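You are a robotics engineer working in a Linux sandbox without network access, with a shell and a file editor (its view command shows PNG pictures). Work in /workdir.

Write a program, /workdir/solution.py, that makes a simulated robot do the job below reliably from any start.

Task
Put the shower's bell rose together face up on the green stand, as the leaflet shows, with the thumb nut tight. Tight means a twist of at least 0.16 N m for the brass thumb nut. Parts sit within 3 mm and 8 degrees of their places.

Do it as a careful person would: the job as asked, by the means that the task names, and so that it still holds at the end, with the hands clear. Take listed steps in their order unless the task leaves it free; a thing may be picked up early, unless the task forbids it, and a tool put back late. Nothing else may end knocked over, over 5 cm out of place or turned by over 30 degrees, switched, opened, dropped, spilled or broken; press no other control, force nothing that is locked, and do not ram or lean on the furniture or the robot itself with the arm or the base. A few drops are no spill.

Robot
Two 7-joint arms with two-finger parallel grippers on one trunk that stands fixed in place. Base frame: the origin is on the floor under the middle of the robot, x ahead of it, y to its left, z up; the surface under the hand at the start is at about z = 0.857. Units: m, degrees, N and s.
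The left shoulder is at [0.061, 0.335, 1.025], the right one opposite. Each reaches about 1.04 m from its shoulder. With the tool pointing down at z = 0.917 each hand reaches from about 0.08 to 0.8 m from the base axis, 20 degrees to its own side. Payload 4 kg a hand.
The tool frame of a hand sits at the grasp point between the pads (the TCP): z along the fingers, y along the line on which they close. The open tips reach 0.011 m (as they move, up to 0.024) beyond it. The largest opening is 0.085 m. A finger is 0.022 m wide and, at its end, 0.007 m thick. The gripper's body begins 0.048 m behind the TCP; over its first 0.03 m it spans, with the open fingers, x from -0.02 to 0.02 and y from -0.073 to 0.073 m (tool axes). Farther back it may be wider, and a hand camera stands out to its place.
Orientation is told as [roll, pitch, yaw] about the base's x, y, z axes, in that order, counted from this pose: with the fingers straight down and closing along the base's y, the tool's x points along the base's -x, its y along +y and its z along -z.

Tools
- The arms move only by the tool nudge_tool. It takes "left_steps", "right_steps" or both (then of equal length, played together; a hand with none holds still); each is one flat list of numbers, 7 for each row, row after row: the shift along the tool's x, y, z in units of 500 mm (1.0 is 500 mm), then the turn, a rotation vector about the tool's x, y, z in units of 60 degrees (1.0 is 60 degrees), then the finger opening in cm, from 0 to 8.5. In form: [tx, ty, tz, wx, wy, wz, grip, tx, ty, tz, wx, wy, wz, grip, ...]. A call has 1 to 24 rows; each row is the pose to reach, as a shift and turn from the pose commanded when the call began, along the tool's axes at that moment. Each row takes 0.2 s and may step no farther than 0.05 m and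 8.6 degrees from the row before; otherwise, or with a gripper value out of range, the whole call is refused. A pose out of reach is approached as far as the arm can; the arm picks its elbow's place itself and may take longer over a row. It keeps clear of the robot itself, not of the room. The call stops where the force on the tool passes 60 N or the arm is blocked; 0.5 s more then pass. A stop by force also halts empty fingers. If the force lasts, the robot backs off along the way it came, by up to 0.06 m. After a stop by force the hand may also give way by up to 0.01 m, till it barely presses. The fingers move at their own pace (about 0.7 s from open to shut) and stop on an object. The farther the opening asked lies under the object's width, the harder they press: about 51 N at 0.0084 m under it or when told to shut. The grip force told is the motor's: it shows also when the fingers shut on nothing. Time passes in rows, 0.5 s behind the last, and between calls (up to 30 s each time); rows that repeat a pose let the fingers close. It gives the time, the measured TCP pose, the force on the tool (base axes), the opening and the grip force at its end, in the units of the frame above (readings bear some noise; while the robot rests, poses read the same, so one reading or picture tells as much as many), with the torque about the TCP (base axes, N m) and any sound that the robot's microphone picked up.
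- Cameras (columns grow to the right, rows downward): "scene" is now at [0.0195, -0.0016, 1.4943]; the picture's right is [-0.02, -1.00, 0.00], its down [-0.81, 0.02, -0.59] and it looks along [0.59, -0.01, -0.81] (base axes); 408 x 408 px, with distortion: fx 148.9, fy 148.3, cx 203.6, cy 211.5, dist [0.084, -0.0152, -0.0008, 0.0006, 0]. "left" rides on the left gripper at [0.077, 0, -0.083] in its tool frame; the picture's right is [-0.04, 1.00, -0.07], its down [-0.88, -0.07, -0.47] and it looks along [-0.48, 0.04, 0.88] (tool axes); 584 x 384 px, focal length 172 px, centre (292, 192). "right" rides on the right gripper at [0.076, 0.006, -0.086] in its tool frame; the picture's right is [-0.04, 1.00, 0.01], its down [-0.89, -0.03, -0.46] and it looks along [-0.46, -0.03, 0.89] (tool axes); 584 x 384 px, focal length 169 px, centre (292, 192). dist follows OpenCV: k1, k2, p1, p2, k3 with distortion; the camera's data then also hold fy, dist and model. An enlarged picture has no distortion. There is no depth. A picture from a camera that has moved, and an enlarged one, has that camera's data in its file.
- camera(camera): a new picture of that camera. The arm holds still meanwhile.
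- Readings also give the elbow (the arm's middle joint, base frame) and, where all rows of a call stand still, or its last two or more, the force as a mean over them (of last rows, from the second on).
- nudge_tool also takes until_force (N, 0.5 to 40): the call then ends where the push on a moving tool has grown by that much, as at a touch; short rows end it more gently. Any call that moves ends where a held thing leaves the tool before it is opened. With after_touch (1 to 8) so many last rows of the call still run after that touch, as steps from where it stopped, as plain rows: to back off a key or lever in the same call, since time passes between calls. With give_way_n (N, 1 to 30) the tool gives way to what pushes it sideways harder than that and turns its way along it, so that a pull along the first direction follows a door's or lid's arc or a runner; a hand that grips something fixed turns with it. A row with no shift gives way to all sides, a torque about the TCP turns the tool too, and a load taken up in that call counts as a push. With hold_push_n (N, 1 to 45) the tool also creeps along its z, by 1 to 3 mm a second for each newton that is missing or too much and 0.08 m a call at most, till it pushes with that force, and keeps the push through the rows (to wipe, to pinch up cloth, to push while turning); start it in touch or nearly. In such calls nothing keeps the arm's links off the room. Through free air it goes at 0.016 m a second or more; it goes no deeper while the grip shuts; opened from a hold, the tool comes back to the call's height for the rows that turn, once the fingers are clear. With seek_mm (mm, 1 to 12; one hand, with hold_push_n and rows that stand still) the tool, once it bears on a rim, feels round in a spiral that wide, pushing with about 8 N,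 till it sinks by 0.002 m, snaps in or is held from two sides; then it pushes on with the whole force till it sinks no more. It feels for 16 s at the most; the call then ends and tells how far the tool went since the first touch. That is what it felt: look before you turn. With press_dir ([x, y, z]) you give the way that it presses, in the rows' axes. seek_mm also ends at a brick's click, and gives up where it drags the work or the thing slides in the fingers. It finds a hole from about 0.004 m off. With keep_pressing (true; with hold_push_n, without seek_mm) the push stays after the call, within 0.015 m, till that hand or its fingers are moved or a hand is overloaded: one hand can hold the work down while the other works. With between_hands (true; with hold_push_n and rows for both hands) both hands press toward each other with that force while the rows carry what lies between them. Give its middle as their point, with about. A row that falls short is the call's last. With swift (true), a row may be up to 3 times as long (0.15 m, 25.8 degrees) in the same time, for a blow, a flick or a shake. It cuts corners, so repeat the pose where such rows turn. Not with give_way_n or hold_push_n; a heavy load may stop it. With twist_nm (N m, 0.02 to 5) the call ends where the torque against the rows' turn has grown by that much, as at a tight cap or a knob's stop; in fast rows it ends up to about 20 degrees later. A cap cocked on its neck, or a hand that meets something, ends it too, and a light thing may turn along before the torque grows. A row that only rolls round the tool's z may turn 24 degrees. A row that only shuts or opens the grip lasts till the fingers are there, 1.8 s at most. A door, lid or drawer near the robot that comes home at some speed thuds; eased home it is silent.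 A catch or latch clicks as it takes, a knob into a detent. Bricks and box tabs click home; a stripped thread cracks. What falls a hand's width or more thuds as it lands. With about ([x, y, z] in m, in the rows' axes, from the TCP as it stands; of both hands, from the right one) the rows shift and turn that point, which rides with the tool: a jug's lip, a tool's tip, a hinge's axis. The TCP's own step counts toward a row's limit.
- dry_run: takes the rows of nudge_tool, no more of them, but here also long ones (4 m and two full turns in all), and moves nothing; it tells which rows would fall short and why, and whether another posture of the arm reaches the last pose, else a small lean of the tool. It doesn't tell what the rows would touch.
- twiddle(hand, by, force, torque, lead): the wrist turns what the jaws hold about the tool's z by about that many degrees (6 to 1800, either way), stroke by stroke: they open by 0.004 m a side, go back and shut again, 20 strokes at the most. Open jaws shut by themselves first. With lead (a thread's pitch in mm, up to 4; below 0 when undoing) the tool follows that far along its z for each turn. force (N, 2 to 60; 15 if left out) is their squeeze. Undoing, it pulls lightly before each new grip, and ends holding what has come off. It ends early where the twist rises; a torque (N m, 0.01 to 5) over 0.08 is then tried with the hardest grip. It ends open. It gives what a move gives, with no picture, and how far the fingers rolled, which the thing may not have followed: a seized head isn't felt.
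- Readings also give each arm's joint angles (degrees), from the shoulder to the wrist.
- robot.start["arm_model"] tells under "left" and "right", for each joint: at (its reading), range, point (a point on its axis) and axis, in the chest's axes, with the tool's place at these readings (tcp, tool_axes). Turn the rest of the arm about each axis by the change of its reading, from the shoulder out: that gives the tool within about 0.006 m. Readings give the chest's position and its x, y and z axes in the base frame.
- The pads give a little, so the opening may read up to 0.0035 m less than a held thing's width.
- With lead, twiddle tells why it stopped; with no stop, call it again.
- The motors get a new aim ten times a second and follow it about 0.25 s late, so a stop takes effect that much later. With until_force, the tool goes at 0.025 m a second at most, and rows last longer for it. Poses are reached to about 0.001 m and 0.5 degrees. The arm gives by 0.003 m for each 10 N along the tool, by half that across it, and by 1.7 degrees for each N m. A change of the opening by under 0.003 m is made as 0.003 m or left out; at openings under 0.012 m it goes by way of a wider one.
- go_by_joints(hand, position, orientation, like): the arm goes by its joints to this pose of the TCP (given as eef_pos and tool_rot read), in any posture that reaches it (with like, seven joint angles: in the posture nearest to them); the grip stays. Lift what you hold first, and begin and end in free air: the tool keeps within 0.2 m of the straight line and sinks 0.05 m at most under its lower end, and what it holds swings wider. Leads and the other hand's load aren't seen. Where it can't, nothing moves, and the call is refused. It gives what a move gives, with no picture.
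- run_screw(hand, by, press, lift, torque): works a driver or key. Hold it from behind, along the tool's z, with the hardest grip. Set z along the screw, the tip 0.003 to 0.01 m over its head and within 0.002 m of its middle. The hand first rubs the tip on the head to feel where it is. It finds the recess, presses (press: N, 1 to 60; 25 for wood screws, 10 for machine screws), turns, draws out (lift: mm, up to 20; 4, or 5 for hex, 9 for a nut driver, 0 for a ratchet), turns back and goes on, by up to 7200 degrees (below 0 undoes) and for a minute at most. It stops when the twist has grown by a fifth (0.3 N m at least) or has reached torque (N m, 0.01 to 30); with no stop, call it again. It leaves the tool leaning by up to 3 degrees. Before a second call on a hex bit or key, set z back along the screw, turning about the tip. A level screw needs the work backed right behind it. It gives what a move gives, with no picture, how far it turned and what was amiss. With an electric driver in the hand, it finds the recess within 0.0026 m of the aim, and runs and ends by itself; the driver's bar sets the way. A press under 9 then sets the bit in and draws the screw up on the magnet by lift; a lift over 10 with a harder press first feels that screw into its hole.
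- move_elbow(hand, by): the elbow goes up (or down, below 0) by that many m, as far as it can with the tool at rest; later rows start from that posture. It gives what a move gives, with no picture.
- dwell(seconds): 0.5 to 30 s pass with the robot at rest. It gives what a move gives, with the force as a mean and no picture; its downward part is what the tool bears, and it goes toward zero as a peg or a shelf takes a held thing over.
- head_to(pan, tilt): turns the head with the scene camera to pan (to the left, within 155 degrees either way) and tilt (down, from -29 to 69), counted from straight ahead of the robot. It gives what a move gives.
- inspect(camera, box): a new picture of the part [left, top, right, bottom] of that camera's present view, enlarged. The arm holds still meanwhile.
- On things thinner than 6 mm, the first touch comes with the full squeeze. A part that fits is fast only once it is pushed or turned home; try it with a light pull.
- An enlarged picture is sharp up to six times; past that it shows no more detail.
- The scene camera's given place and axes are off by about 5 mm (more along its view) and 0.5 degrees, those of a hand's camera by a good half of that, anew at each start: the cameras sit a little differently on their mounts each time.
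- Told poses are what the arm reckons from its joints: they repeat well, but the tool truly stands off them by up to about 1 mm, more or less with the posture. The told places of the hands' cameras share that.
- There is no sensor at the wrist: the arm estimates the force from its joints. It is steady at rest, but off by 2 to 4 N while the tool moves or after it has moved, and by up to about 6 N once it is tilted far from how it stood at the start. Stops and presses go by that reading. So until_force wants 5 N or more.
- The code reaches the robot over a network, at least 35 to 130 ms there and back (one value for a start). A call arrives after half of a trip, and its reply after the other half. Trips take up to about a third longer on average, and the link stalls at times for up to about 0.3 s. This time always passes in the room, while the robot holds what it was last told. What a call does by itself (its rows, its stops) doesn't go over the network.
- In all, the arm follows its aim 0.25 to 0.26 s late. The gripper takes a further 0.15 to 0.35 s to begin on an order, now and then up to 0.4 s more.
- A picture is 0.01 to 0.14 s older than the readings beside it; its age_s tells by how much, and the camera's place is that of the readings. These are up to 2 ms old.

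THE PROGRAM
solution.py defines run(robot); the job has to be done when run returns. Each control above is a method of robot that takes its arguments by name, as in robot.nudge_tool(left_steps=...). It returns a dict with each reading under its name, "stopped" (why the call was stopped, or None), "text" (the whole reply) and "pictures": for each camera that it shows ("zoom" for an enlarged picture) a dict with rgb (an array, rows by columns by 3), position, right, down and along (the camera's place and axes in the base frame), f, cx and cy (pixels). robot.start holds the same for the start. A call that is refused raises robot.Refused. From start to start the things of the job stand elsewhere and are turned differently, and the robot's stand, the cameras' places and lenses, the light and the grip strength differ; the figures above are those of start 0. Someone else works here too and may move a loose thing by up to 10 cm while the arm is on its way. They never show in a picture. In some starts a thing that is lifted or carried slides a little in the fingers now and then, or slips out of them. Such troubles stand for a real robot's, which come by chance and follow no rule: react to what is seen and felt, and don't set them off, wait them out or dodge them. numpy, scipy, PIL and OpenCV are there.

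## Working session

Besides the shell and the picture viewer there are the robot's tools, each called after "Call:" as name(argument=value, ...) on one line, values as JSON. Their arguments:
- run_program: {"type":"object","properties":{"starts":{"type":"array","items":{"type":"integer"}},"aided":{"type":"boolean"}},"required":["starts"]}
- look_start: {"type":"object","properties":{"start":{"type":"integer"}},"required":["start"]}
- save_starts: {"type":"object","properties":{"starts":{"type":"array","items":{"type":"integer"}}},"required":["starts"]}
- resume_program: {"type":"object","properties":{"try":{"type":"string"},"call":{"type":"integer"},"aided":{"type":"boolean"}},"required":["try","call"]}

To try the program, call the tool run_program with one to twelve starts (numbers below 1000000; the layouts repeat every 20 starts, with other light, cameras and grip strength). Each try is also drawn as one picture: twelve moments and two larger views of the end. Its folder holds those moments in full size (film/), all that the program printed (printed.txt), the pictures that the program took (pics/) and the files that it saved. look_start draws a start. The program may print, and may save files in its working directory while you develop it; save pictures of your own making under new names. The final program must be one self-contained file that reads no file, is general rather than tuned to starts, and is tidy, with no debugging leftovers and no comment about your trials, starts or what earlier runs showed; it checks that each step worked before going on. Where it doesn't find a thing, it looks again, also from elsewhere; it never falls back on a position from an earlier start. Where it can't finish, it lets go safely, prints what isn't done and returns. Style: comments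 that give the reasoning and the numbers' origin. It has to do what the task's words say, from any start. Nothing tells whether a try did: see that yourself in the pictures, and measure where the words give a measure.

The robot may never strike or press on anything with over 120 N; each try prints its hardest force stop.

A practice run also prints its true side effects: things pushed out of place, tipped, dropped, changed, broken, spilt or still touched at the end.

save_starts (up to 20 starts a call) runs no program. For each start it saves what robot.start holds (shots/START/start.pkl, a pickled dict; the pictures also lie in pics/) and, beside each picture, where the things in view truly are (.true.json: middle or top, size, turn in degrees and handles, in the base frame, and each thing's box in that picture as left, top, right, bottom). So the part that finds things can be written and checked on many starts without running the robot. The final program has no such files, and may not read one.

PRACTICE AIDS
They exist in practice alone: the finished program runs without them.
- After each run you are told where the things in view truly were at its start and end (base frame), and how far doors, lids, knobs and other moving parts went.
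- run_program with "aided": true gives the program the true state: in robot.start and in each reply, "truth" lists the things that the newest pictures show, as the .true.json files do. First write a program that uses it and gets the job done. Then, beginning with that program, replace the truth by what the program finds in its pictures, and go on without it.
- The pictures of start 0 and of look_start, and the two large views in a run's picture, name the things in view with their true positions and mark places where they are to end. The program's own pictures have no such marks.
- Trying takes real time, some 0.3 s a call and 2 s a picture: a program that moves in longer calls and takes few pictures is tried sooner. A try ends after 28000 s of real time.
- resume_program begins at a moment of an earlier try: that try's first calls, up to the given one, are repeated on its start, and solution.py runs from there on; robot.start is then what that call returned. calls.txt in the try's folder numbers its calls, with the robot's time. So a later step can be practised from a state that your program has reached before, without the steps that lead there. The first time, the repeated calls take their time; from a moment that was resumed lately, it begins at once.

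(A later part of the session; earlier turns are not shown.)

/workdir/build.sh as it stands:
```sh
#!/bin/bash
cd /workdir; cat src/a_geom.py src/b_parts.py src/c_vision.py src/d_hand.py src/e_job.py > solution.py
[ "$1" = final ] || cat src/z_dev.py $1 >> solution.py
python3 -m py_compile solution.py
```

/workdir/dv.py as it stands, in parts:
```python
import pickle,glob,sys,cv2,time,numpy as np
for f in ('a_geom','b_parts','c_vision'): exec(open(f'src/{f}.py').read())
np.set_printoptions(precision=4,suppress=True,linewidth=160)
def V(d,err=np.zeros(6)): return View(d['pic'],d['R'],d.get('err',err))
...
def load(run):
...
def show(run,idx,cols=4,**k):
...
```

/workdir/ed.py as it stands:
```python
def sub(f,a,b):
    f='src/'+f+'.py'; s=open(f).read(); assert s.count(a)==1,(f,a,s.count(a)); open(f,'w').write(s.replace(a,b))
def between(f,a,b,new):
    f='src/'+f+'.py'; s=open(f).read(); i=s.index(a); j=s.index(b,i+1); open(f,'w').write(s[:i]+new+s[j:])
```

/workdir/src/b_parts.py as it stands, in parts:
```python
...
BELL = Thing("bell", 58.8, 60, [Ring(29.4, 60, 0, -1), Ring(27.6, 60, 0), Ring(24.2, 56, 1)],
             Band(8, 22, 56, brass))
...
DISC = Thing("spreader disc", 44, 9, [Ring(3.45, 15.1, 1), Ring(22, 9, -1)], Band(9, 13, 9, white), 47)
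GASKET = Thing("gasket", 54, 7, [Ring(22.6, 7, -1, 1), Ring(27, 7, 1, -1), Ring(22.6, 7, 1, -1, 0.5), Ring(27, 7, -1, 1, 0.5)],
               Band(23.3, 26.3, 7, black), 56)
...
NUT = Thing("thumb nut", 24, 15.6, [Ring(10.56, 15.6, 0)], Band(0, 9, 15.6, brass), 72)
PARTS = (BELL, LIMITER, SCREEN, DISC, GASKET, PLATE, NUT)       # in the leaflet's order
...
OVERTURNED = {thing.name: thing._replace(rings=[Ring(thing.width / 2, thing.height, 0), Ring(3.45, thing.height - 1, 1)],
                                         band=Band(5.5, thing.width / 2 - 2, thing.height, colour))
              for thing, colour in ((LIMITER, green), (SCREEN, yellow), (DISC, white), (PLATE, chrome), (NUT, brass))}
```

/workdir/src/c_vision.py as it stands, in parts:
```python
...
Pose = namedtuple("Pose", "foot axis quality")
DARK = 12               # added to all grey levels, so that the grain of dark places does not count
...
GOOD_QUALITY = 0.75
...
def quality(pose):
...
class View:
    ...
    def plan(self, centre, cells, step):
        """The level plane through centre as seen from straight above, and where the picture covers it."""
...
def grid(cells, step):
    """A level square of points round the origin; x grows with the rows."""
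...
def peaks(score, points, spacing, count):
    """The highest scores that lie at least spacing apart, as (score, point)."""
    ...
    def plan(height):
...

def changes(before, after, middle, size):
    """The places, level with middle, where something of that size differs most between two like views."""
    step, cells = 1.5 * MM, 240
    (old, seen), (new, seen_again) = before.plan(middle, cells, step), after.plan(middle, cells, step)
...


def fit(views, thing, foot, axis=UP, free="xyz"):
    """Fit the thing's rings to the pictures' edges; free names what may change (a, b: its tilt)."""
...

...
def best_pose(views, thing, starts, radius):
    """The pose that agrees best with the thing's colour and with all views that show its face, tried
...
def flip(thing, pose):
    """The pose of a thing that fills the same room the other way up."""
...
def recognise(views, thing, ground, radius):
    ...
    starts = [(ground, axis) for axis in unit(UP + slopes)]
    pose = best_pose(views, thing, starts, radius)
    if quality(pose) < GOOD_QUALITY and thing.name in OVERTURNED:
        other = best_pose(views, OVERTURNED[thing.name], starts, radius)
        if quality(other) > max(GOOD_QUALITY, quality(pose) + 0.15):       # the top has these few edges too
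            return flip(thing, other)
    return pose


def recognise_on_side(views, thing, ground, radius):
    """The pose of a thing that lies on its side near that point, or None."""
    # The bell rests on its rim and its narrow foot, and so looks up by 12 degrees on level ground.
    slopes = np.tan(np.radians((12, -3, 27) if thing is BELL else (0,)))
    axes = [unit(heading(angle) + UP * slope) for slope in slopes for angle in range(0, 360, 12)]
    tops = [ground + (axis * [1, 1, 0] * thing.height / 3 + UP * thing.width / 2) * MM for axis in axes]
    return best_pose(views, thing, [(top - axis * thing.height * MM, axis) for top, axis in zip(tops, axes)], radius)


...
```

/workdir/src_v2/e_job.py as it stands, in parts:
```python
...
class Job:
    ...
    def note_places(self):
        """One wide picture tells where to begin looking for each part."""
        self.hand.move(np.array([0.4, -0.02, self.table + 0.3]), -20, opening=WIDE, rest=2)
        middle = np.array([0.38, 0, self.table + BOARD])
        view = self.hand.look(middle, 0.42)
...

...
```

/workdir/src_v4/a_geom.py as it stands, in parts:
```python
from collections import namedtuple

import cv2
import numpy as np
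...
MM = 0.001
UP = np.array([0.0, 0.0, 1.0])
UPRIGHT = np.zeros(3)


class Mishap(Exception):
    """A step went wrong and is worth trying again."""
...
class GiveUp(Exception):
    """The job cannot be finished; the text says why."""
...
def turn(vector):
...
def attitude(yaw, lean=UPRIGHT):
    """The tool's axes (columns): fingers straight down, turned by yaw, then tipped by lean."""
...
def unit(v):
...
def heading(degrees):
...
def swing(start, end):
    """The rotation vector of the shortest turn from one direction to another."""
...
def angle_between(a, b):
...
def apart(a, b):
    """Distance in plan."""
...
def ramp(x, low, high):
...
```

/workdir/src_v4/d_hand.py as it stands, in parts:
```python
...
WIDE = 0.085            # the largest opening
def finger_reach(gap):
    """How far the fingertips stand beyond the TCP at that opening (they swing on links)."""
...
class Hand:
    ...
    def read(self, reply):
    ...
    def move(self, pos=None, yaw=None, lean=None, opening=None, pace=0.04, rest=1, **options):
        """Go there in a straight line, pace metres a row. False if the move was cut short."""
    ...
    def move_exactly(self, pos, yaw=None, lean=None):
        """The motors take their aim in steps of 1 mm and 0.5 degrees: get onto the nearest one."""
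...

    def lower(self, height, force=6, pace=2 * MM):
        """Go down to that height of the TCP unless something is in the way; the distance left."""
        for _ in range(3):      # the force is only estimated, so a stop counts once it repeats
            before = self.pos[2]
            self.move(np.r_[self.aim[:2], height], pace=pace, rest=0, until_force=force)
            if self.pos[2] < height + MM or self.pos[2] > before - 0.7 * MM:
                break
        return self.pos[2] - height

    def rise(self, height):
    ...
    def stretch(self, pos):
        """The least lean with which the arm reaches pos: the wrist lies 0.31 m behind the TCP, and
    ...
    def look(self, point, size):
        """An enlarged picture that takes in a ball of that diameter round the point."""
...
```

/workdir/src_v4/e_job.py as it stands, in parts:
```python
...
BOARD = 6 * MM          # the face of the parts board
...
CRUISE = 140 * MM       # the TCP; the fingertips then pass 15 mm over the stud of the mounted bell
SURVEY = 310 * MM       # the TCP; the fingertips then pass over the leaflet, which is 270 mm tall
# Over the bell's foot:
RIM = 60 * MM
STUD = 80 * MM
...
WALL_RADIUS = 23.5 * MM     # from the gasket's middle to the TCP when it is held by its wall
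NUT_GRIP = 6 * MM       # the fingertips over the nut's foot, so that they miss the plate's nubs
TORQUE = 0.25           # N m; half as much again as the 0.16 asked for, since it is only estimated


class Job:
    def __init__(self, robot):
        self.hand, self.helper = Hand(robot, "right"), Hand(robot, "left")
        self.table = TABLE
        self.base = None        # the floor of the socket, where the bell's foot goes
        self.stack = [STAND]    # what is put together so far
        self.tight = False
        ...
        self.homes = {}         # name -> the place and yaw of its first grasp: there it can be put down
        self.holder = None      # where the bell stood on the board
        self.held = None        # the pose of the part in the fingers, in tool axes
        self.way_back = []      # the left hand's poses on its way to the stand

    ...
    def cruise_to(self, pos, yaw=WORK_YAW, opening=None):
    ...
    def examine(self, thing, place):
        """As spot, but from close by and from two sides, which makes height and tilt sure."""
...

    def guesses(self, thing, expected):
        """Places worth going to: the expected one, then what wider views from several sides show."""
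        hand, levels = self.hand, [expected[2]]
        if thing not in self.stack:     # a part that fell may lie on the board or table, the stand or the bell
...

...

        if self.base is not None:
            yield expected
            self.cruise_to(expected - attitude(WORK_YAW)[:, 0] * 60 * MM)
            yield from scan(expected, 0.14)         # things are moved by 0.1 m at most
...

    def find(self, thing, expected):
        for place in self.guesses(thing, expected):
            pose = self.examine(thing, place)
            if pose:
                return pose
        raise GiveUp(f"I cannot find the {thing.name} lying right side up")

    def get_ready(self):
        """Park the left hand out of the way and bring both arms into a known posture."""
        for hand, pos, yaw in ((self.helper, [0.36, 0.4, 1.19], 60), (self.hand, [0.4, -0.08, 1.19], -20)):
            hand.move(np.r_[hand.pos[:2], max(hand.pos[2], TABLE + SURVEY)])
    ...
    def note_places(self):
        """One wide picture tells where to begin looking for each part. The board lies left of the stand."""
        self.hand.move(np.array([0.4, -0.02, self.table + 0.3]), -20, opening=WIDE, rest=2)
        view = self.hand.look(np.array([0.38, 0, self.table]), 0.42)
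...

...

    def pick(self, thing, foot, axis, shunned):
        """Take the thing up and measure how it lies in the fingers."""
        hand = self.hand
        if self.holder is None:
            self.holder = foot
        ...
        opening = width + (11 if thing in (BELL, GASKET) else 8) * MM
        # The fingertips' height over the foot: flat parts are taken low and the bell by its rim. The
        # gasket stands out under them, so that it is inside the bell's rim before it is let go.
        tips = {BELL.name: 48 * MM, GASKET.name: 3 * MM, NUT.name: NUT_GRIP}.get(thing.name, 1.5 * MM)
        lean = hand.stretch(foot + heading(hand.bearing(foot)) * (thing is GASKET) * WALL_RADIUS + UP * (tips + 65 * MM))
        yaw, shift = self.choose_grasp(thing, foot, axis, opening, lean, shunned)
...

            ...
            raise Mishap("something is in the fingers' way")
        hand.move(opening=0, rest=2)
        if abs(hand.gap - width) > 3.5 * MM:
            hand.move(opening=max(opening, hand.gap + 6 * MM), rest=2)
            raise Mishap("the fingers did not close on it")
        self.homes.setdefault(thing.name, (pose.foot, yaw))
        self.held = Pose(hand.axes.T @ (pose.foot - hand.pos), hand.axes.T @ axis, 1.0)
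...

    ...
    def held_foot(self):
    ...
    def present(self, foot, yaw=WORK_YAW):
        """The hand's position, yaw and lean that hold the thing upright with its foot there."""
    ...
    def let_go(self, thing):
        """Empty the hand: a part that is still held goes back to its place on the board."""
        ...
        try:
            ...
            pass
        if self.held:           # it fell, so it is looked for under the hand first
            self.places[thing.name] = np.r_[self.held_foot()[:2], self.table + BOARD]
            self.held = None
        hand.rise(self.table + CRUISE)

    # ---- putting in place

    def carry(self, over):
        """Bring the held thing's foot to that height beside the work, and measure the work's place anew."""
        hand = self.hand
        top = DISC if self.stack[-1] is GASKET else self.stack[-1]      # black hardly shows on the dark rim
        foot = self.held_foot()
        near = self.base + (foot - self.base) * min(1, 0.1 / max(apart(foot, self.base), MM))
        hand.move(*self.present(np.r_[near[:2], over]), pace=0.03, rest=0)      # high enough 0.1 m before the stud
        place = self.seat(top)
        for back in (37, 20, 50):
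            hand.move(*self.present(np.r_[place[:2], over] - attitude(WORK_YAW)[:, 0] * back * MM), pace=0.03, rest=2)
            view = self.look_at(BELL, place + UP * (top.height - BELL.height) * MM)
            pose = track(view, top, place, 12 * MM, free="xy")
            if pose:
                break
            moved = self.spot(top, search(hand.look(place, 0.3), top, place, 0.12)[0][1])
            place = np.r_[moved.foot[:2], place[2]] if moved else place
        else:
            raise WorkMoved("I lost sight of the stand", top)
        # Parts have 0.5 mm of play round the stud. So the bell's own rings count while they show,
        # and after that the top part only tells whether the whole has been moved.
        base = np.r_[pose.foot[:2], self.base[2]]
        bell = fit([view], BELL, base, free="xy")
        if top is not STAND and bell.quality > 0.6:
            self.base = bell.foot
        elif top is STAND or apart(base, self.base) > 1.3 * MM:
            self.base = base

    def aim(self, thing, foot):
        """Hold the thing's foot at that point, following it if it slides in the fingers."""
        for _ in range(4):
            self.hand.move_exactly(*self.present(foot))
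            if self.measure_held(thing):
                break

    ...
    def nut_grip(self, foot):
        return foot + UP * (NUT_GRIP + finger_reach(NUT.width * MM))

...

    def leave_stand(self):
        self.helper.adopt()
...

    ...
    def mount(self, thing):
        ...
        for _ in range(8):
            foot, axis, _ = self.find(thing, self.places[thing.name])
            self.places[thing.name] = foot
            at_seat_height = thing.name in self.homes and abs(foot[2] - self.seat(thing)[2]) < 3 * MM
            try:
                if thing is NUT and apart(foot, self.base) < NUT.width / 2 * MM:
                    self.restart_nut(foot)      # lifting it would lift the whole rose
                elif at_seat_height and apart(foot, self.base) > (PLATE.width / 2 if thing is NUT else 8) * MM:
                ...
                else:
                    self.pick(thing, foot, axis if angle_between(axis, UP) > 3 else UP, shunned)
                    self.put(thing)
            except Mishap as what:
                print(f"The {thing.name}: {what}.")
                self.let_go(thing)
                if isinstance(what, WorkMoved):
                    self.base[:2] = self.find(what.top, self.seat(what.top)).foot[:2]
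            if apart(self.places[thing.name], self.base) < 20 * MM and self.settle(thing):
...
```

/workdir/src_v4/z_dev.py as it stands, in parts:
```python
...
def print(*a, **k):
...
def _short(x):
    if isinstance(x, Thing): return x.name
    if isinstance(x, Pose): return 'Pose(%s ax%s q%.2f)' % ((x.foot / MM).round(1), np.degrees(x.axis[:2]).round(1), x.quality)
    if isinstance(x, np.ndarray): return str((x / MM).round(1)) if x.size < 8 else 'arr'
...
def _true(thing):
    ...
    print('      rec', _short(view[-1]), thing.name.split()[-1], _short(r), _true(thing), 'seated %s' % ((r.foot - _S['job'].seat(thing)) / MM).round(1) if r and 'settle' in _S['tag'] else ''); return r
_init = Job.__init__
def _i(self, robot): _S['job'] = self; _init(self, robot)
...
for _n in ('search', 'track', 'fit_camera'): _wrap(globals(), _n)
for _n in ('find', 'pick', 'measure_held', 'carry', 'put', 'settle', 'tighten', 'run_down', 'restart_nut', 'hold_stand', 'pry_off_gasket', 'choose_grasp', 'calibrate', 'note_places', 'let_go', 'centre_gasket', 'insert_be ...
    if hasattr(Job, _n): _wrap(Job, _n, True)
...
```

View /workdir/pics/m.png

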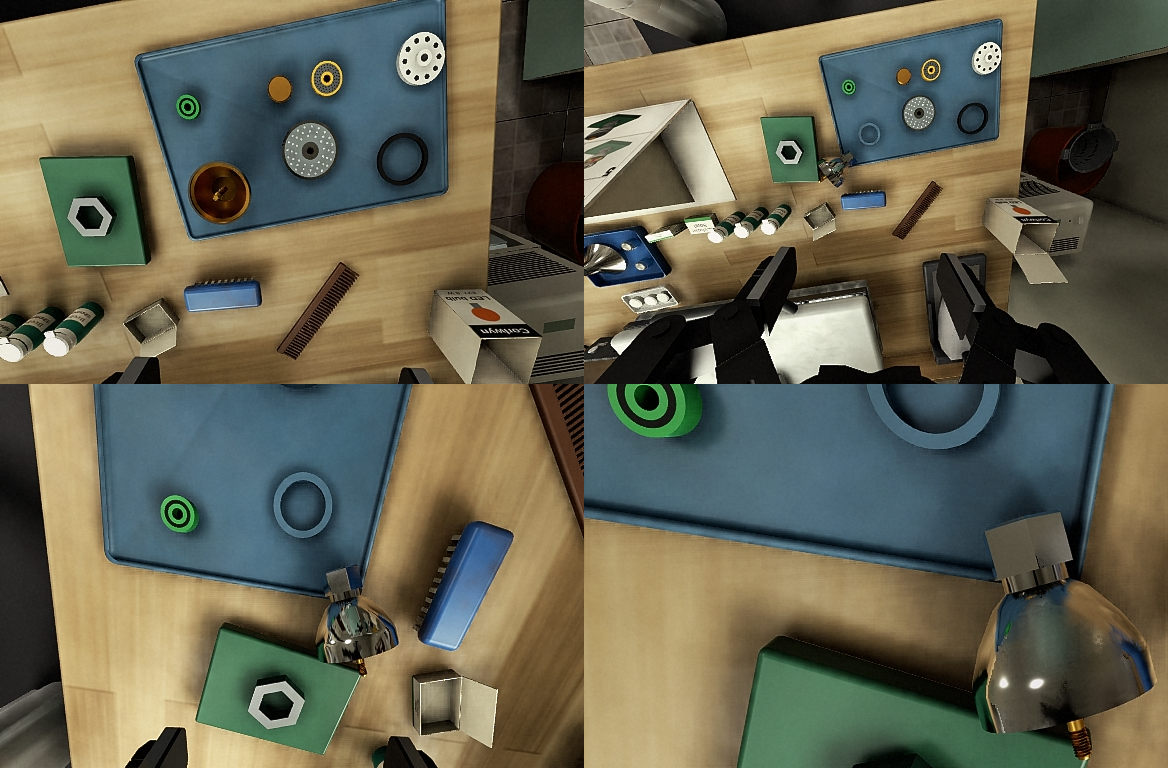

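```bash
cd /workdir; cat > /tmp/p3.py <<'EOF'
from ed import *
between('c_vision','def changes(','def fit(','''def newcomers(before, after, middle, size):
    """The places, level with middle, where the later of two like views shows a new thing of that size."""
    step, cells = 1.5 * MM, 280
    (old, seen), (new, seen_again) = before.plan(middle, cells, step), after.plan(middle, cells, step)

    def contrast(ratio):        # less the grain (under 2 mm) and soft shadows (over 12 mm)
        return np.linalg.norm(cv2.GaussianBlur(np.log(ratio), (0, 0), 1.3) - cv2.GaussianBlur(np.log(ratio), (0, 0), 8), axis=2)

    fresh = ramp(np.minimum(contrast(new + DARK), contrast((new + DARK) / (old + DARK))), 0.1, 0.3)
    score = cv2.GaussianBlur(fresh * (seen & seen_again), (0, 0), size / step / 3)
    return [place for value, place in peaks(score, middle + grid(cells, step), size / 2 + 20 * MM, 6) if value > 0.2]


''')
between('c_vision','    pose = best_pose(views, thing, starts, radius)\n    if quality(pose) < GOOD','def recognise_on_side','''    pose = best_pose(views, thing, starts, radius)
    # The underside's few edges show on the top too, so it has to fit much better. Only on the disc
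    # does the hole lie at another height.
    needed = max(GOOD_QUALITY, quality(pose) + (0.12 if thing is DISC else 0.35))
    if needed < 1 and thing.name in OVERTURNED:
        other = best_pose(views, OVERTURNED[thing.name], [pose[:2]] if quality(pose) > GOOD_QUALITY else starts, radius)
        if quality(other) > needed:
            return flip(thing, other)
    return pose


''')
sub('c_vision','''    return best_pose(views, thing, [(top - axis * thing.height * MM, axis) for top, axis in zip(tops, axes)], radius)
''','''    pose = best_pose(views, thing, [(top - axis * thing.height * MM, axis) for top, axis in zip(tops, axes)], radius)
    return pose if quality(pose) > 0.6 else None        # among so many tries a poorer fit may come by chance
''')

# ---- hand
sub('d_hand','''    def lower(self, height, force=6, pace=2 * MM):
        """Go down to that height of the TCP unless something is in the way; the distance left."""
        for _ in range(3):      # the force is only estimated, so a stop counts once it repeats
            before = self.pos[2]
            self.move(np.r_[self.aim[:2], height], pace=pace, rest=0, until_force=force)
            if self.pos[2] < height + MM or self.pos[2] > before - 0.7 * MM:
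                break
        return self.pos[2] - height
''','''    def lower(self, height, force=6, pace=2 * MM, up=UP):
        """Go down to that height of the TCP unless something is in the way; the distance left."""
        for _ in range(3):      # the force is only estimated, so a stop counts once it repeats
            before = self.pos @ up
            self.move(self.aim[:3] + up * (height - self.aim[:3] @ up), pace=pace, rest=0, until_force=force)
            if not height + MM < self.pos @ up < before - 0.7 * MM:
                break
        return self.pos @ up - height

    def close_on(self, width):
        """Shut the fingers, and open them again unless they hold something of that width."""
        opening = self.opening
        self.move(opening=0, rest=2)
        if abs(self.gap - width) > 3.5 * MM:        # the pads give by that much at most
            self.move(opening=max(opening, self.gap + 6 * MM), rest=2)
            raise Mishap("the fingers did not close on it")
''')
sub('e_job','''        hand.move(opening=0, rest=2)
        if abs(hand.gap - width) > 3.5 * MM:
            hand.move(opening=max(opening, hand.gap + 6 * MM), rest=2)
            raise Mishap("the fingers did not close on it")
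''','''        hand.close_on(width)
''')

# ---- job
sub('e_job','''NUT_GRIP = 6 * MM       # the fingertips over the nut's foot, so that they miss the plate's nubs
TORQUE = 0.25           # N m; half as much again as the 0.16 asked for, since it is only estimated

''','''TORQUE = 0.25           # N m; half as much again as the 0.16 asked for, since it is only estimated


def grip_height(thing):
    """The fingertips' height over the foot. Flat parts are taken low, the bell by its rim and the nut
    so that they miss the plate's nubs. The gasket has to be inside the bell's rim before it is let go."""
    return {BELL.name: 48, GASKET.name: 3, NUT.name: 6}.get(thing.name, 1.5) * MM

''')
between('e_job',"        # The fingertips' height over the foot: flat parts",'        lean = hand.stretch(foot + heading','''        tips = grip_height(thing)
''')
sub('e_job','(NUT_GRIP + finger','(grip_height(NUT) + finger')
sub('e_job','''        self.holder = None      # where''','''        self.fallen = set()     # the names of the parts that have slipped out of the fingers
        self.tidy_view = None   # the table before anything was taken up
        self.holder = None      # where''')
sub('e_job','''    def guesses(self, thing, expected):
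        """Places worth going to: the expected one, then what wider views from several sides show."""
''','''    def examine_on_side(self, thing, place):
        """A thing on its side shows its face only to a slanting view, so look from all round."""
        views = []
        for yaw in self.hand.bearing(place) - np.arange(40, 330, 70):
            pos = place + attitude(yaw)[:, 0] * 50 * MM
            if (pos + attitude(yaw) @ self.hand.mount)[1] > self.base[1] - 0.1:     # farther right stands the leaflet
                self.cruise_to(pos, yaw)
                views.append(self.hand.look(place + UP * thing.width / 2 * MM, (thing.width + thing.height + 30) * MM))
        return recognise_on_side(views, thing, place, 20 * MM)

    def overview(self):
        """The stand and the board, which lies to its left, always seen from the same place."""
        middle = np.array([0.38, self.base[1] + 0.15, self.table])
        self.hand.rise(self.table + SURVEY)
        self.hand.move(middle + UP * SURVEY + [0.04, 0, 0], -20, UPRIGHT, WIDE, rest=2)
        return self.hand.look(middle, 0.55)

    def guesses(self, thing, expected):
        """Places worth going to: the expected one, then what wider views from several sides show."""
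''')
sub('e_job','''        if self.base is not None:
            yield expected
''','''        if thing.name in self.fallen:
            middle = np.r_[expected[:2], self.table + BOARD + thing.height / 2 * MM]
            places = newcomers(self.tidy_view, self.overview(), middle, thing.width * MM)
            yield from sorted([np.r_[place[:2], levels[0]] for place in places], key=lambda place: apart(place, expected))
        if self.base is not None:
            yield expected
''')
sub('e_job','''            pose = self.examine(thing, place)
            if pose:
                return pose
        raise GiveUp(f"I cannot find the {thing.name} lying right side up")
''','''            pose = self.examine(thing, place)
            if not pose and thing.name in self.fallen:
                pose = self.examine_on_side(thing, place)
            if pose:
                self.fallen.discard(thing.name)
                return pose
        raise GiveUp(f"I cannot find the {thing.name}")
''')
sub('e_job','''        """One wide picture tells where to begin looking for each part. The board lies left of the stand."""
''','''        """One wide picture tells where to begin looking for each part."""
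        self.tidy_view = self.overview()
''')
sub('e_job','''        if self.held:           # it fell, so it is looked for under the hand first
            self.places[thing.name] = np.r_[self.held_foot()[:2], self.table + BOARD]
            self.held = None
        hand.rise(self.table + CRUISE)
''','''        if self.held:
            self.fallen.add(thing.name)
            self.places[thing.name] = np.r_[self.held_foot()[:2], self.table + BOARD]
            self.held = None
        hand.rise(self.table + CRUISE)

    # ---- righting a part that has fallen

    def pick_from_side(self, thing, pose, shunned):
        """Take up a thing that lies on its side, so that the other hand can get at its face."""
        hand, width, bearing = self.hand, thing.width * MM, self.hand.bearing(pose.foot)
        direction, slope = np.degrees([np.arctan2(pose.axis[1], pose.axis[0]), np.arcsin(pose.axis[2])])
        # Best is the camera on the foot's side. Over the face it has to lean out of the other hand's way.
        options = [(bearing - (bearing - direction + half) % 360, tilt) for half, tilt in ((0, -12), (180, 15))]
        yaw, tilt = min(options, key=lambda option: 9 * (abs(option[0] - bearing + 180) > 155)
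                        + sum(abs(option[0] - other) < 25 for other in shunned))
        lean = np.cross(heading(direction), UP) * np.radians(max(0, slope + tilt))
        axes = attitude(yaw, lean)
        # The pads end 4 mm past its face and 5 mm under its middle. If the other hand's finger, 22 mm
        # wide, cannot pass between them, they leave it half of the height.
        covered = thing.height + 4 if thing.width > 28 else thing.height / 2
        grip = (pose.foot + (pose.axis * covered - turn(lean) @ heading(direction) * 11) * MM
                - axes[:, 2] * (finger_reach(width) - 5 * MM))
        self.cruise_to(grip, yaw, width + 12 * MM)
        hand.move(lean=lean)
        hand.lower(grip[2] + width / 2 + 8 * MM, force=12, pace=5 * MM)
        hand.move_exactly(np.r_[grip[:2], hand.aim[2]])
        shunned.append(yaw)
        if hand.lower(grip[2]) > 4 * MM:
            raise Mishap("something is in the fingers' way")
        hand.close_on(width)
        self.held = Pose(hand.axes.T @ (pose.foot - hand.pos), hand.axes.T @ pose.axis, 1.0)

    def free_place(self):
        """The roomiest place amid those where the parts lay: that is sure to be on the board."""
        first = [self.homes[thing.name][0] if thing.name in self.homes else self.places[thing.name] for thing in PARTS]
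        # The holder's radius is 21 mm; the bell on the stand counts wider, as the knuckles have to miss it.
        taken = [(self.holder, 21), (self.base, 80)] + [(self.places[thing.name], thing.width / 2)
                                                        for thing in PARTS if thing.name not in self.homes]
        best = max((np.mean(three, 0) for three in combinations_with_replacement(first, 3)),
                   key=lambda place: min(apart(place, other) - radius * MM for other, radius in taken))
        return np.r_[best[:2], self.table + BOARD]

    def turn_face_up(self, thing, pose, shunned):
        """Take the thing up as it lies and hold its face out to the left hand, which puts it on the board."""
        hand, helper, width = self.hand, self.helper, thing.width * MM
        overturned = pose.axis[2] < -0.7
        if overturned:
            self.pick(OVERTURNED[thing.name], flip(thing, pose), shunned)
            self.held = flip(thing, self.held)
        else:
            self.pick_from_side(thing, pose, shunned)
        hand.move(np.r_[hand.aim[:2], self.table + CRUISE + 0.05], pace=0.015, rest=0)
        hand.rise(self.table + MEETING)
        yaw = -270 if self.held.axis[0] < -0.7 else -90
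        hand.move([0.42, 0, self.table + MEETING], yaw, UPRIGHT)
        hand.move(lean=swing(-UP, LEFT) * overturned, rest=2)

        # The right fingers close along x, so the left ones close from above and below.
        axis, reach = hand.axes @ self.held.axis, grip_height(thing) + 2 * MM + finger_reach(width)
        grip = self.held_foot() + axis * reach
        self.way_back = [helper.aim.copy()]
        helper.move(grip + axis * 0.1, 180, swing(-UP, -axis), width + 14 * MM, pace=0.03)
        self.way_back.append(helper.aim.copy())
        if not helper.move_exactly(grip + axis * 25 * MM):
            raise Mishap("the left hand cannot reach it")
        helper.lower(grip @ axis, pace=MM, up=axis)
        helper.close_on(width)
        hand.move(opening=width + 14 * MM, rest=3)
        self.held = None
        hand.move(hand.aim[:3] - hand.axes[:, 2] * 0.06, pace=0.01, rest=0)
        hand.move([0.4, -0.33, self.table + MEETING], lean=UPRIGHT)

        place = self.places[thing.name] = self.free_place()
        self.fallen.add(thing.name)         # until the left hand has put it down
        helper.move(np.r_[place[:2], self.table + SURVEY], lean=UPRIGHT, pace=0.02)
        self.way_back[-1] = helper.aim.copy()
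        helper.move(place + UP * (reach + 30 * MM), pace=0.02)
        helper.lower(place[2] + reach - 8 * MM)
        helper.move(opening=width + 10 * MM, rest=3)
        self.fallen.discard(thing.name)
''')
sub('e_job','''SURVEY = 310 * MM       # the TCP; the fingertips then pass over the leaflet, which is 270 mm tall
''','''SURVEY = 310 * MM       # the TCP; the fingertips then pass over the leaflet, which is 270 mm tall
MEETING = 360 * MM      # where the hands meet; a level hand and its wrist then pass over the leaflet
''')
sub('e_job','''    def pick(self, thing, foot, axis, shunned):
        """Take the thing up and measure how it lies in the fingers."""
        hand = self.hand
''','''    def pick(self, thing, pose, shunned):
        """Take the thing up and measure how it lies in the fingers."""
        hand, foot = self.hand, pose.foot
        axis = pose.axis if angle_between(pose.axis, UP) > 3 else UP        # less is the fit's scatter
''')
sub('e_job','''            foot, axis, _ = self.find(thing, self.places[thing.name])
            self.places[thing.name] = foot
''','''            pose = self.find(thing, self.places[thing.name])
            foot = self.places[thing.name] = pose.foot
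''')
sub('e_job','''                if thing is NUT and apart(foot, self.base) < NUT.width / 2 * MM:
''','''                if angle_between(pose.axis, UP) > 50:
                    self.turn_face_up(thing, pose, shunned)
                elif thing is NUT and apart(foot, self.base) < NUT.width / 2 * MM:
''')
sub('e_job','''self.pick(thing, foot, axis if angle_between(axis, UP) > 3 else UP, shunned)''','''self.pick(thing, pose, shunned)''')
sub('e_job','''            except Mishap as what:
                print(f"The {thing.name}: {what}.")
                self.let_go(thing)
''','''            except Mishap as what:
                print(f"The {thing.name}: {what}.")
                self.park_helper()
                self.let_go(thing)
''')
sub('e_job','''        self.fallen.discard(thing.name)

    # ---- putting''','''        self.fallen.discard(thing.name)
        self.park_helper()

    # ---- putting''')
s=open('src/e_job.py').read().replace('leave_stand','park_helper').replace("the left hand's poses on its way to the stand","the left hand's poses on its way from where it is parked"); open('src/e_job.py','w').write(s)
sub('a_geom','from collections import namedtuple\n','from collections import namedtuple\nfrom itertools import combinations_with_replacement\n')
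sub('a_geom','UPRIGHT = np.zeros(3)\n','LEFT = np.array([0.0, 1.0, 0.0])\nUPRIGHT = np.zeros(3)\n')
sub('z_dev',"'insert_bell', 'thread_on'","'insert_bell', 'thread_on', 'examine_on_side', 'pick_from_side', 'turn_face_up', 'free_place', 'overview'")
sub('z_dev',"_init = Job.__init__","""_rs = recognise_on_side
def recognise_on_side(view, thing, *a):
    _S['quiet'] = True
    try: r = _rs(view, thing, *a)
    finally: _S['quiet'] = False
    print('      side', [v.idx for v in view], thing.name.split()[-1], _short(r), _true(thing)); return r
_nc = newcomers
def newcomers(*a):
    r = _nc(*a); print('      newcomers', [_short(p) for p in r]); return r
_init = Job.__init__""")
sub('z_dev',"np.degrees(x.axis[:2]).round(1), x.quality)","np.degrees(x.axis[:2]).round(1), x.quality) + (' z%.2f' % x.axis[2] if x.axis[2] < 0.7 else '')")
EOF
PYTHONPATH=. python3 /tmp/p3.py; cat > t5.py <<'EOF'
from dv import *
D=load('034_start75'); t=time.time()
print([(p/MM).round() for p in newcomers(V(D[13]),V(D[26]),np.array([350,-112,863+36])*MM,0.0588)],time.time()-t)
print([t for t in D[26]['truth'] if 'bell' in t['name']])
EOF
python3 t5.py; ./build.sh
```

```text
[array([536., 252., 899.]), array([611., 194., 899.]), array([512., 209., 899.]), array([ 385., -148.,  899.]), array([464., 196., 899.]), array([ 449., -300.,  899.])] 0.1643078327178955
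[{'name': 'chrome bell', 'centre': [0.394, -0.142, 0.89], 'size': [0.058, 0.058, 0.08], 'yaw': -163.0, 'tilt': 78, 'foot_top_z': [0.848, 0.933]}]
```

```bash
cd /workdir; cat > src/x_dropbell.py <<'EOF'

# ---- practice only: lose the bell on the way, to exercise the recovery
_carry = Job.carry
def _dropping(self, over):
    thing = PARTS[len(self.stack) - 1]
    rng = _S.setdefault('rng', np.random.default_rng(int(self.hand.lens['f'] * 1000)))
    if thing.name not in _S['first']:
        _S['first'][thing.name] = 1
        hand, foot = self.hand, self.held_foot()
        near = self.base + (foot - self.base) * min(1, 0.1 / max(apart(foot, self.base), MM))
        k = rng.uniform(0.2, 1)
        hand.move(*self.present(foot + k * (np.r_[near[:2], over] - foot), hand.aim[3]), pace=0.03, rest=0)
        hand.move(hand.aim[:3] + unit(self.base - foot) * [1, 1, 0] * 0.04, opening=hand.gap + 8 * MM, pace=0.01, rest=0)
        hand.move(opening=0)
        raise Mishap('TEST DROP k=%.2f' % k)
    return _carry(self, over)
Job.carry = _dropping
_mount = Job.mount
def _m(self, thing):
    if thing is not BELL: raise GiveUp('test over')
    _mount(self, thing)
Job.mount = _m
EOF
./build.sh src/x_dropbell.py
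```

```text
(no output)
```

Call:
run_program(starts=[75,60,61,62], aided=true)

```text
start 75: the program ran to its end; ended at 165 s after 121 calls; force stops 0; side effects: none; picture: runs/035_start75/film.png
truly, at the start (base frame, m): green holding stand middle [0.343, -0.211, 0.879], turned 165.0 degrees; chrome bell middle [0.353, -0.066, 0.909], turned -86.0 degrees; green flow limiter middle [0.27, -0.077, 0.874], turned 134.0 degrees; yellow grit screen middle [0.283, 0.061, 0.873], turned 0.0 degrees; white spreader disc middle [0.291, 0.154, 0.876], turned -98.0 degrees; black rubber gasket middle [0.379, 0.122, 0.872], turned 157.0 degrees; grey nozzle plate middle [0.343, 0.029, 0.873], turned -37.0 degrees; brass thumb nut middle [0.28, 0.014, 0.877], turned -128.0 degrees; mini shower gel bottle flip top middle [0.454, -0.283, 0.937], turned to -0.0 degrees (shut 0.0, open 150.0); mini shower gel bottle flip top middle [0.446, -0.331, 0.937], turned to -0.0 degrees (shut 0.0, open 150.0); mini shower gel bottle flip top middle [0.442, -0.381, 0.937], turned to -0.0 degrees (shut 0.0, open 150.0); mini shower gel bottle middle [0.455, -0.283, 0.897], turned -96.0 degrees; mini shower gel bottle middle [0.447, -0.331, 0.897], turned -96.0 degrees; blue parts board middle [0.322, 0.028, 0.869], turned -95.0 degrees; mini shower gel bottle middle [0.443, -0.381, 0.897], turned -96.0 degrees; empty soap pack middle [0.492, -0.213, 0.884], turned -76.0 degrees
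truly, at the end (base frame, m): green holding stand middle [0.343, -0.211, 0.879], turned 165.0 degrees; chrome bell middle [0.343, -0.211, 0.923], turned -77.0 degrees; green flow limiter middle [0.27, -0.077, 0.874], turned 134.0 degrees; yellow grit screen middle [0.283, 0.061, 0.873], turned 0.0 degrees; white spreader disc middle [0.291, 0.154, 0.876], turned -98.0 degrees; black rubber gasket middle [0.379, 0.122, 0.872], turned 157.0 degrees; grey nozzle plate middle [0.343, 0.029, 0.873], turned -37.0 degrees; brass thumb nut middle [0.28, 0.014, 0.877], turned -128.0 degrees; mini shower gel bottle flip top middle [0.454, -0.283, 0.937], turned to -0.0 degrees (shut 0.0, open 150.0); mini shower gel bottle flip top middle [0.446, -0.331, 0.937], turned to -0.0 degrees (shut 0.0, open 150.0); mini shower gel bottle middle [0.455, -0.283, 0.897], turned -96.0 degrees; mini shower gel bottle middle [0.447, -0.331, 0.897], turned -96.0 degrees; mini shower gel bottle flip top middle [0.442, -0.381, 0.937], turned to -0.0 degrees (shut 0.0, open 150.0); empty soap pack middle [0.492, -0.213, 0.884], turned -76.0 degrees; nail brush middle [0.473, -0.113, 0.878], turned 79.0 degrees; mini shower gel bottle middle [0.443, -0.381, 0.897], turned -96.0 degrees
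truly, parts that move: mini shower gel bottle flip top turns from 0 (shut) to 150 (open) degrees: -0 at the start, -0 to -0 on the way, -0 at the end; mini shower gel bottle flip top turns from 0 (shut) to 150 (open) degrees: -0 at the start, -0 to -0 on the way, -0 at the end; mini shower gel bottle flip top turns from 0 (shut) to 150 (open) degrees: -0 at the start, -0 to -0 on the way, -0 at the end; left top bench drawer slides from 0 (shut) to 400 (open) mm: 0 at the start, 0 to 0 on the way, 0 at the end
  90.8 #60 The bell: TEST DROP k=0.66.
 162.5 #120 Stopped: test over. Not done: mounting the flow limiter, mounting the grit screen, mounting the spreader disc, mounting the gasket, mounting the noz

start 60: the program ran to its end; ended at 430 s after 162 calls; force stops 0; side effects: steam press was pushed out of place; picture: runs/035_start60/film.png
truly, at the start (base frame, m): green holding stand middle [0.469, -0.172, 0.873], turned -157.0 degrees; chrome bell middle [0.492, -0.001, 0.903], turned 131.0 degrees; green flow limiter middle [0.401, -0.011, 0.868], turned -156.0 degrees; yellow grit screen middle [0.401, 0.099, 0.867], turned 52.0 degrees; white spreader disc middle [0.408, 0.166, 0.87], turned -47.0 degrees; black rubber gasket middle [0.46, 0.197, 0.866], turned 100.0 degrees; grey nozzle plate middle [0.481, 0.104, 0.867], turned 40.0 degrees; brass thumb nut middle [0.391, 0.061, 0.871], turned 31.0 degrees; blue parts board middle [0.442, 0.084, 0.863], turned -83.0 degrees; empty bulb box middle [0.675, 0.253, 0.935], turned -94.0 degrees; comb middle [0.65, 0.108, 0.86], turned -102.0 degrees; nail brush middle [0.604, -0.037, 0.872], turned 90.0 degrees; mini shower gel bottle flip top middle [0.619, -0.208, 0.931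], turned to -0.0 degrees (shut 0.0, open 150.0); mini shower gel bottle flip top middle [0.62, -0.257, 0.931], turned to -0.0 degrees (shut 0.0, open 150.0); mini shower gel bottle flip top middle [0.626, -0.307, 0.931], turned to -0.0 degrees (shut 0.0, open 150.0); mini shower gel bottle middle [0.619, -0.208, 0.891], turned -85.0 degrees
truly, at the end (base frame, m): green holding stand middle [0.469, -0.172, 0.873], turned -157.0 degrees; chrome bell middle [0.463, -0.082, 0.884], turned 173.0 degrees; green flow limiter middle [0.401, -0.011, 0.868], turned -156.0 degrees; yellow grit screen middle [0.401, 0.099, 0.867], turned 52.0 degrees; white spreader disc middle [0.408, 0.166, 0.87], turned -47.0 degrees; black rubber gasket middle [0.46, 0.197, 0.866], turned 100.0 degrees; grey nozzle plate middle [0.481, 0.104, 0.867], turned 40.0 degrees; brass thumb nut middle [0.391, 0.061, 0.871], turned 31.0 degrees; mini shower gel bottle flip top middle [0.62, -0.257, 0.931], turned to -0.0 degrees (shut 0.0, open 150.0); mini shower gel bottle flip top middle [0.619, -0.208, 0.931], turned to -0.0 degrees (shut 0.0, open 150.0); mini shower gel bottle flip top middle [0.626, -0.307, 0.931], turned to -0.0 degrees (shut 0.0, open 150.0); teal guest towel middle [0.568, 0.691, 1.289], its own corners [[0.607, 0.554, 1.169], [0.574, 0.807, 1.178], [0.546, 0.822, 1.17], [0.559, 0.566, 1.179]], 14% lying open; mini shower gel bottle middle [0.621, -0.257, 0.891], turned -85.0 degrees; mini shower gel bottle middle [0.619, -0.208, 0.891], turned -85.0 degrees; mini shower gel bottle middle [0.627, -0.307, 0.891], turned -85.0 degrees; bell rose leaflet middle [0.512, -0.573, 0.99], turned -90.0 degrees
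truly, parts that move: mini shower gel bottle flip top turns from 0 (shut) to 150 (open) degrees: -0 at the start, -0 to -0 on the way, -0 at the end; mini shower gel bottle flip top turns from 0 (shut) to 150 (open) degrees: -0 at the start, -0 to -0 on the way, -0 at the end; mini shower gel bottle flip top turns from 0 (shut) to 150 (open) degrees: -0 at the start, -0 to -0 on the way, -0 at the end; left top bench drawer slides from 0 (shut) to 400 (open) mm: 0 at the start, 0 to 0 on the way, 0 at the end; steam press lid turns from 0 (shut) to 62 (open) degrees: -0 at the start, -0 to -0 on the way, -0 at the end
  81.8 #59 The bell: TEST DROP k=0.24.
 406.1 #162 Stopped: I cannot find the bell. Not done: mounting the bell, mounting the flow limiter, mounting the grit screen, mounting the spreader disc, mount

start 61: the program ran to its end; ended at 537 s after 197 calls; force stops 2, the hardest at 63 N; side effects: parts tray was pushed out of place; bench soap was pushed out of place; descaler dish was pushed out of place; bench soap was pushed out of place; picture: runs/035_start61/film.png
truly, at the start (base frame, m): green holding stand middle [0.351, -0.135, 0.881], turned -10.0 degrees; chrome bell middle [0.369, 0.007, 0.911], turned -112.0 degrees; green flow limiter middle [0.291, 0.008, 0.876], turned -58.0 degrees; yellow grit screen middle [0.262, 0.118, 0.876], turned -128.0 degrees; white spreader disc middle [0.277, 0.171, 0.879], turned -169.0 degrees; black rubber gasket middle [0.344, 0.2, 0.875], turned -174.0 degrees; grey nozzle plate middle [0.338, 0.089, 0.876], turned 51.0 degrees; brass thumb nut middle [0.262, 0.074, 0.879], turned -16.0 degrees; mini shower gel bottle flip top middle [0.511, -0.161, 0.94], turned to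 -0.0 degrees (shut 0.0, open 150.0); mini shower gel bottle flip top middle [0.514, -0.21, 0.94], turned to -0.0 degrees (shut 0.0, open 150.0); mini shower gel bottle flip top middle [0.521, -0.259, 0.94], turned to -0.0 degrees (shut 0.0, open 150.0); mini shower gel bottle middle [0.512, -0.161, 0.9], turned -84.0 degrees; mini shower gel bottle middle [0.515, -0.21, 0.9], turned -84.0 degrees; comb middle [0.488, 0.17, 0.868], turned 100.0 degrees; mini shower gel bottle middle [0.522, -0.259, 0.9], turned -84.0 degrees; empty bulb box middle [0.554, 0.302, 0.943], turned -93.0 degrees
truly, at the end (base frame, m): green holding stand middle [0.351, -0.135, 0.881], turned -10.0 degrees; chrome bell middle [0.304, -0.039, 0.897], turned 111.0 degrees; green flow limiter middle [0.284, 0.009, 0.876], turned -59.0 degrees; yellow grit screen middle [0.262, 0.118, 0.876], turned -128.0 degrees; white spreader disc middle [0.277, 0.171, 0.879], turned -169.0 degrees; black rubber gasket middle [0.344, 0.2, 0.875], turned -174.0 degrees; grey nozzle plate middle [0.338, 0.089, 0.876], turned 51.0 degrees; brass thumb nut middle [0.262, 0.075, 0.879], turned -16.0 degrees; mini shower gel bottle flip top middle [0.514, -0.21, 0.94], turned to -0.0 degrees (shut 0.0, open 150.0); mini shower gel bottle flip top middle [0.523, -0.258, 0.94], turned to -0.0 degrees (shut 0.0, open 150.0); mini shower gel bottle flip top middle [0.511, -0.161, 0.94], turned to -0.0 degrees (shut 0.0, open 150.0); mini shower gel bottle middle [0.515, -0.21, 0.9], turned -84.0 degrees; mini shower gel bottle middle [0.524, -0.258, 0.9], turned -82.0 degrees; mini shower gel bottle middle [0.512, -0.161, 0.9], turned -84.0 degrees; empty bulb box middle [0.554, 0.302, 0.943], turned -93.0 degrees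; teal guest towel middle [0.436, 0.737, 1.298], its own corners [[0.479, 0.601, 1.178], [0.438, 0.853, 1.186], [0.41, 0.868, 1.179], [0.43, 0.612, 1.188]], 14% lying open
truly, parts that move: mini shower gel bottle flip top turns from 0 (shut) to 150 (open) degrees: -0 at the start, -0 to -0 on the way, -0 at the end; mini shower gel bottle flip top turns from 0 (shut) to 150 (open) degrees: -0 at the start, -0 to -0 on the way, -0 at the end; mini shower gel bottle flip top turns from 0 (shut) to 150 (open) degrees: -0 at the start, -0 to -0 on the way, -0 at the end; left top bench drawer slides from 0 (shut) to 400 (open) mm: 0 at the start, 0 to 0 on the way, 0 at the end; mini shower gel bottle flip top turns from 0 (shut) to 150 (open) degrees: -0 at the start, -0 to -0 on the way, -0 at the end; mini shower gel bottle flip top turns from 0 (shut) to 150 (open) degrees: -0 at the start, -0 to -0 on the way, -0 at the end; steam press lid turns from 0 (shut) to 62 (open) degrees: -0 at the start, -0 to -0 on the way, -0 at the end; iron stand heat dial turns from 0 (shut) to 220 (open) degrees: 0 at the start, 0 to 0 on the way, 0 at the end
  90.6 #60 The bell: TEST DROP k=0.96.
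 523.6 #197 Stopped: I cannot find the bell. Not done: mounting the bell, mounting the flow limiter, mounting the grit screen, mounting the spreader disc, mount

start 62: the program ran to its end; ended at 542 s after 185 calls; force stops 0; side effects: none; picture: runs/035_start62/film.png
truly, at the start (base frame, m): green holding stand middle [0.484, -0.233, 0.881], turned -33.0 degrees; chrome bell middle [0.495, -0.065, 0.911], turned -33.0 degrees; green flow limiter middle [0.386, -0.089, 0.876], turned -16.0 degrees; yellow grit screen middle [0.371, 0.044, 0.876], turned -12.0 degrees; white spreader disc middle [0.39, 0.117, 0.879], turned -14.0 degrees; black rubber gasket middle [0.499, 0.015, 0.875], turned -82.0 degrees; grey nozzle plate middle [0.481, 0.092, 0.876], turned 45.0 degrees; brass thumb nut middle [0.395, -0.041, 0.879], turned 106.0 degrees; blue parts board middle [0.449, 0.022, 0.871], turned -86.0 degrees; comb middle [0.627, 0.016, 0.868], turned 105.0 degrees; empty bulb box middle [0.679, 0.153, 0.943], turned -97.0 degrees; nail brush middle [0.595, -0.134, 0.88], turned 87.0 degrees; mini shower gel bottle flip top middle [0.602, -0.305, 0.94], turned to -0.0 degrees (shut 0.0, open 150.0); mini shower gel bottle flip top middle [0.602, -0.354, 0.94], turned to -0.0 degrees (shut 0.0, open 150.0); mini shower gel bottle middle [0.603, -0.305, 0.9], turned -88.0 degrees; mini shower gel bottle flip top middle [0.606, -0.404, 0.94], turned to -0.0 degrees (shut 0.0, open 150.0)
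truly, at the end (base frame, m): green holding stand middle [0.484, -0.233, 0.881], turned -33.0 degrees; chrome bell middle [0.523, -0.161, 0.891], turned -47.0 degrees; green flow limiter middle [0.386, -0.089, 0.876], turned -16.0 degrees; yellow grit screen middle [0.371, 0.044, 0.876], turned -12.0 degrees; white spreader disc middle [0.39, 0.117, 0.879], turned -14.0 degrees; black rubber gasket middle [0.499, 0.015, 0.875], turned -82.0 degrees; grey nozzle plate middle [0.48, 0.092, 0.876], turned 45.0 degrees; brass thumb nut middle [0.395, -0.041, 0.879], turned 106.0 degrees; teal guest towel middle [0.592, 0.596, 1.298], its own corners [[0.625, 0.457, 1.178], [0.603, 0.711, 1.186], [0.575, 0.728, 1.179], [0.578, 0.471, 1.188]], 14% lying open; mini shower gel bottle flip top middle [0.602, -0.305, 0.94], turned to -0.0 degrees (shut 0.0, open 150.0); mini shower gel bottle flip top middle [0.602, -0.354, 0.94], turned to -0.0 degrees (shut 0.0, open 150.0); mini shower gel bottle middle [0.603, -0.305, 0.9], turned -88.0 degrees; mini shower gel bottle flip top middle [0.606, -0.404, 0.94], turned to -0.0 degrees (shut 0.0, open 150.0); mini shower gel bottle middle [0.603, -0.354, 0.9], turned -88.0 degrees; nail brush middle [0.595, -0.134, 0.88], turned 87.0 degrees; mini shower gel bottle middle [0.606, -0.404, 0.9], turned -88.0 degrees
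truly, parts that move: mini shower gel bottle flip top turns from 0 (shut) to 150 (open) degrees: -0 at the start, -0 to -0 on the way, -0 at the end; mini shower gel bottle flip top turns from 0 (shut) to 150 (open) degrees: -0 at the start, -0 to -0 on the way, -0 at the end; mini shower gel bottle flip top turns from 0 (shut) to 150 (open) degrees: -0 at the start, -0 to -0 on the way, -0 at the end; mini shower gel bottle flip top turns from 0 (shut) to 150 (open) degrees: -0 at the start, -0 to -0 on the way, -0 at the end; left top bench drawer slides from 0 (shut) to 400 (open) mm: 0 at the start, 0 to 0 on the way, 0 at the end
  92.8 #63 The bell: TEST DROP k=0.68.
 528.1 #185 Stopped: I cannot find the bell. Not done: mounting the bell, mounting the flow limiter, mounting the grit screen, mounting the spreader disc, mount
```

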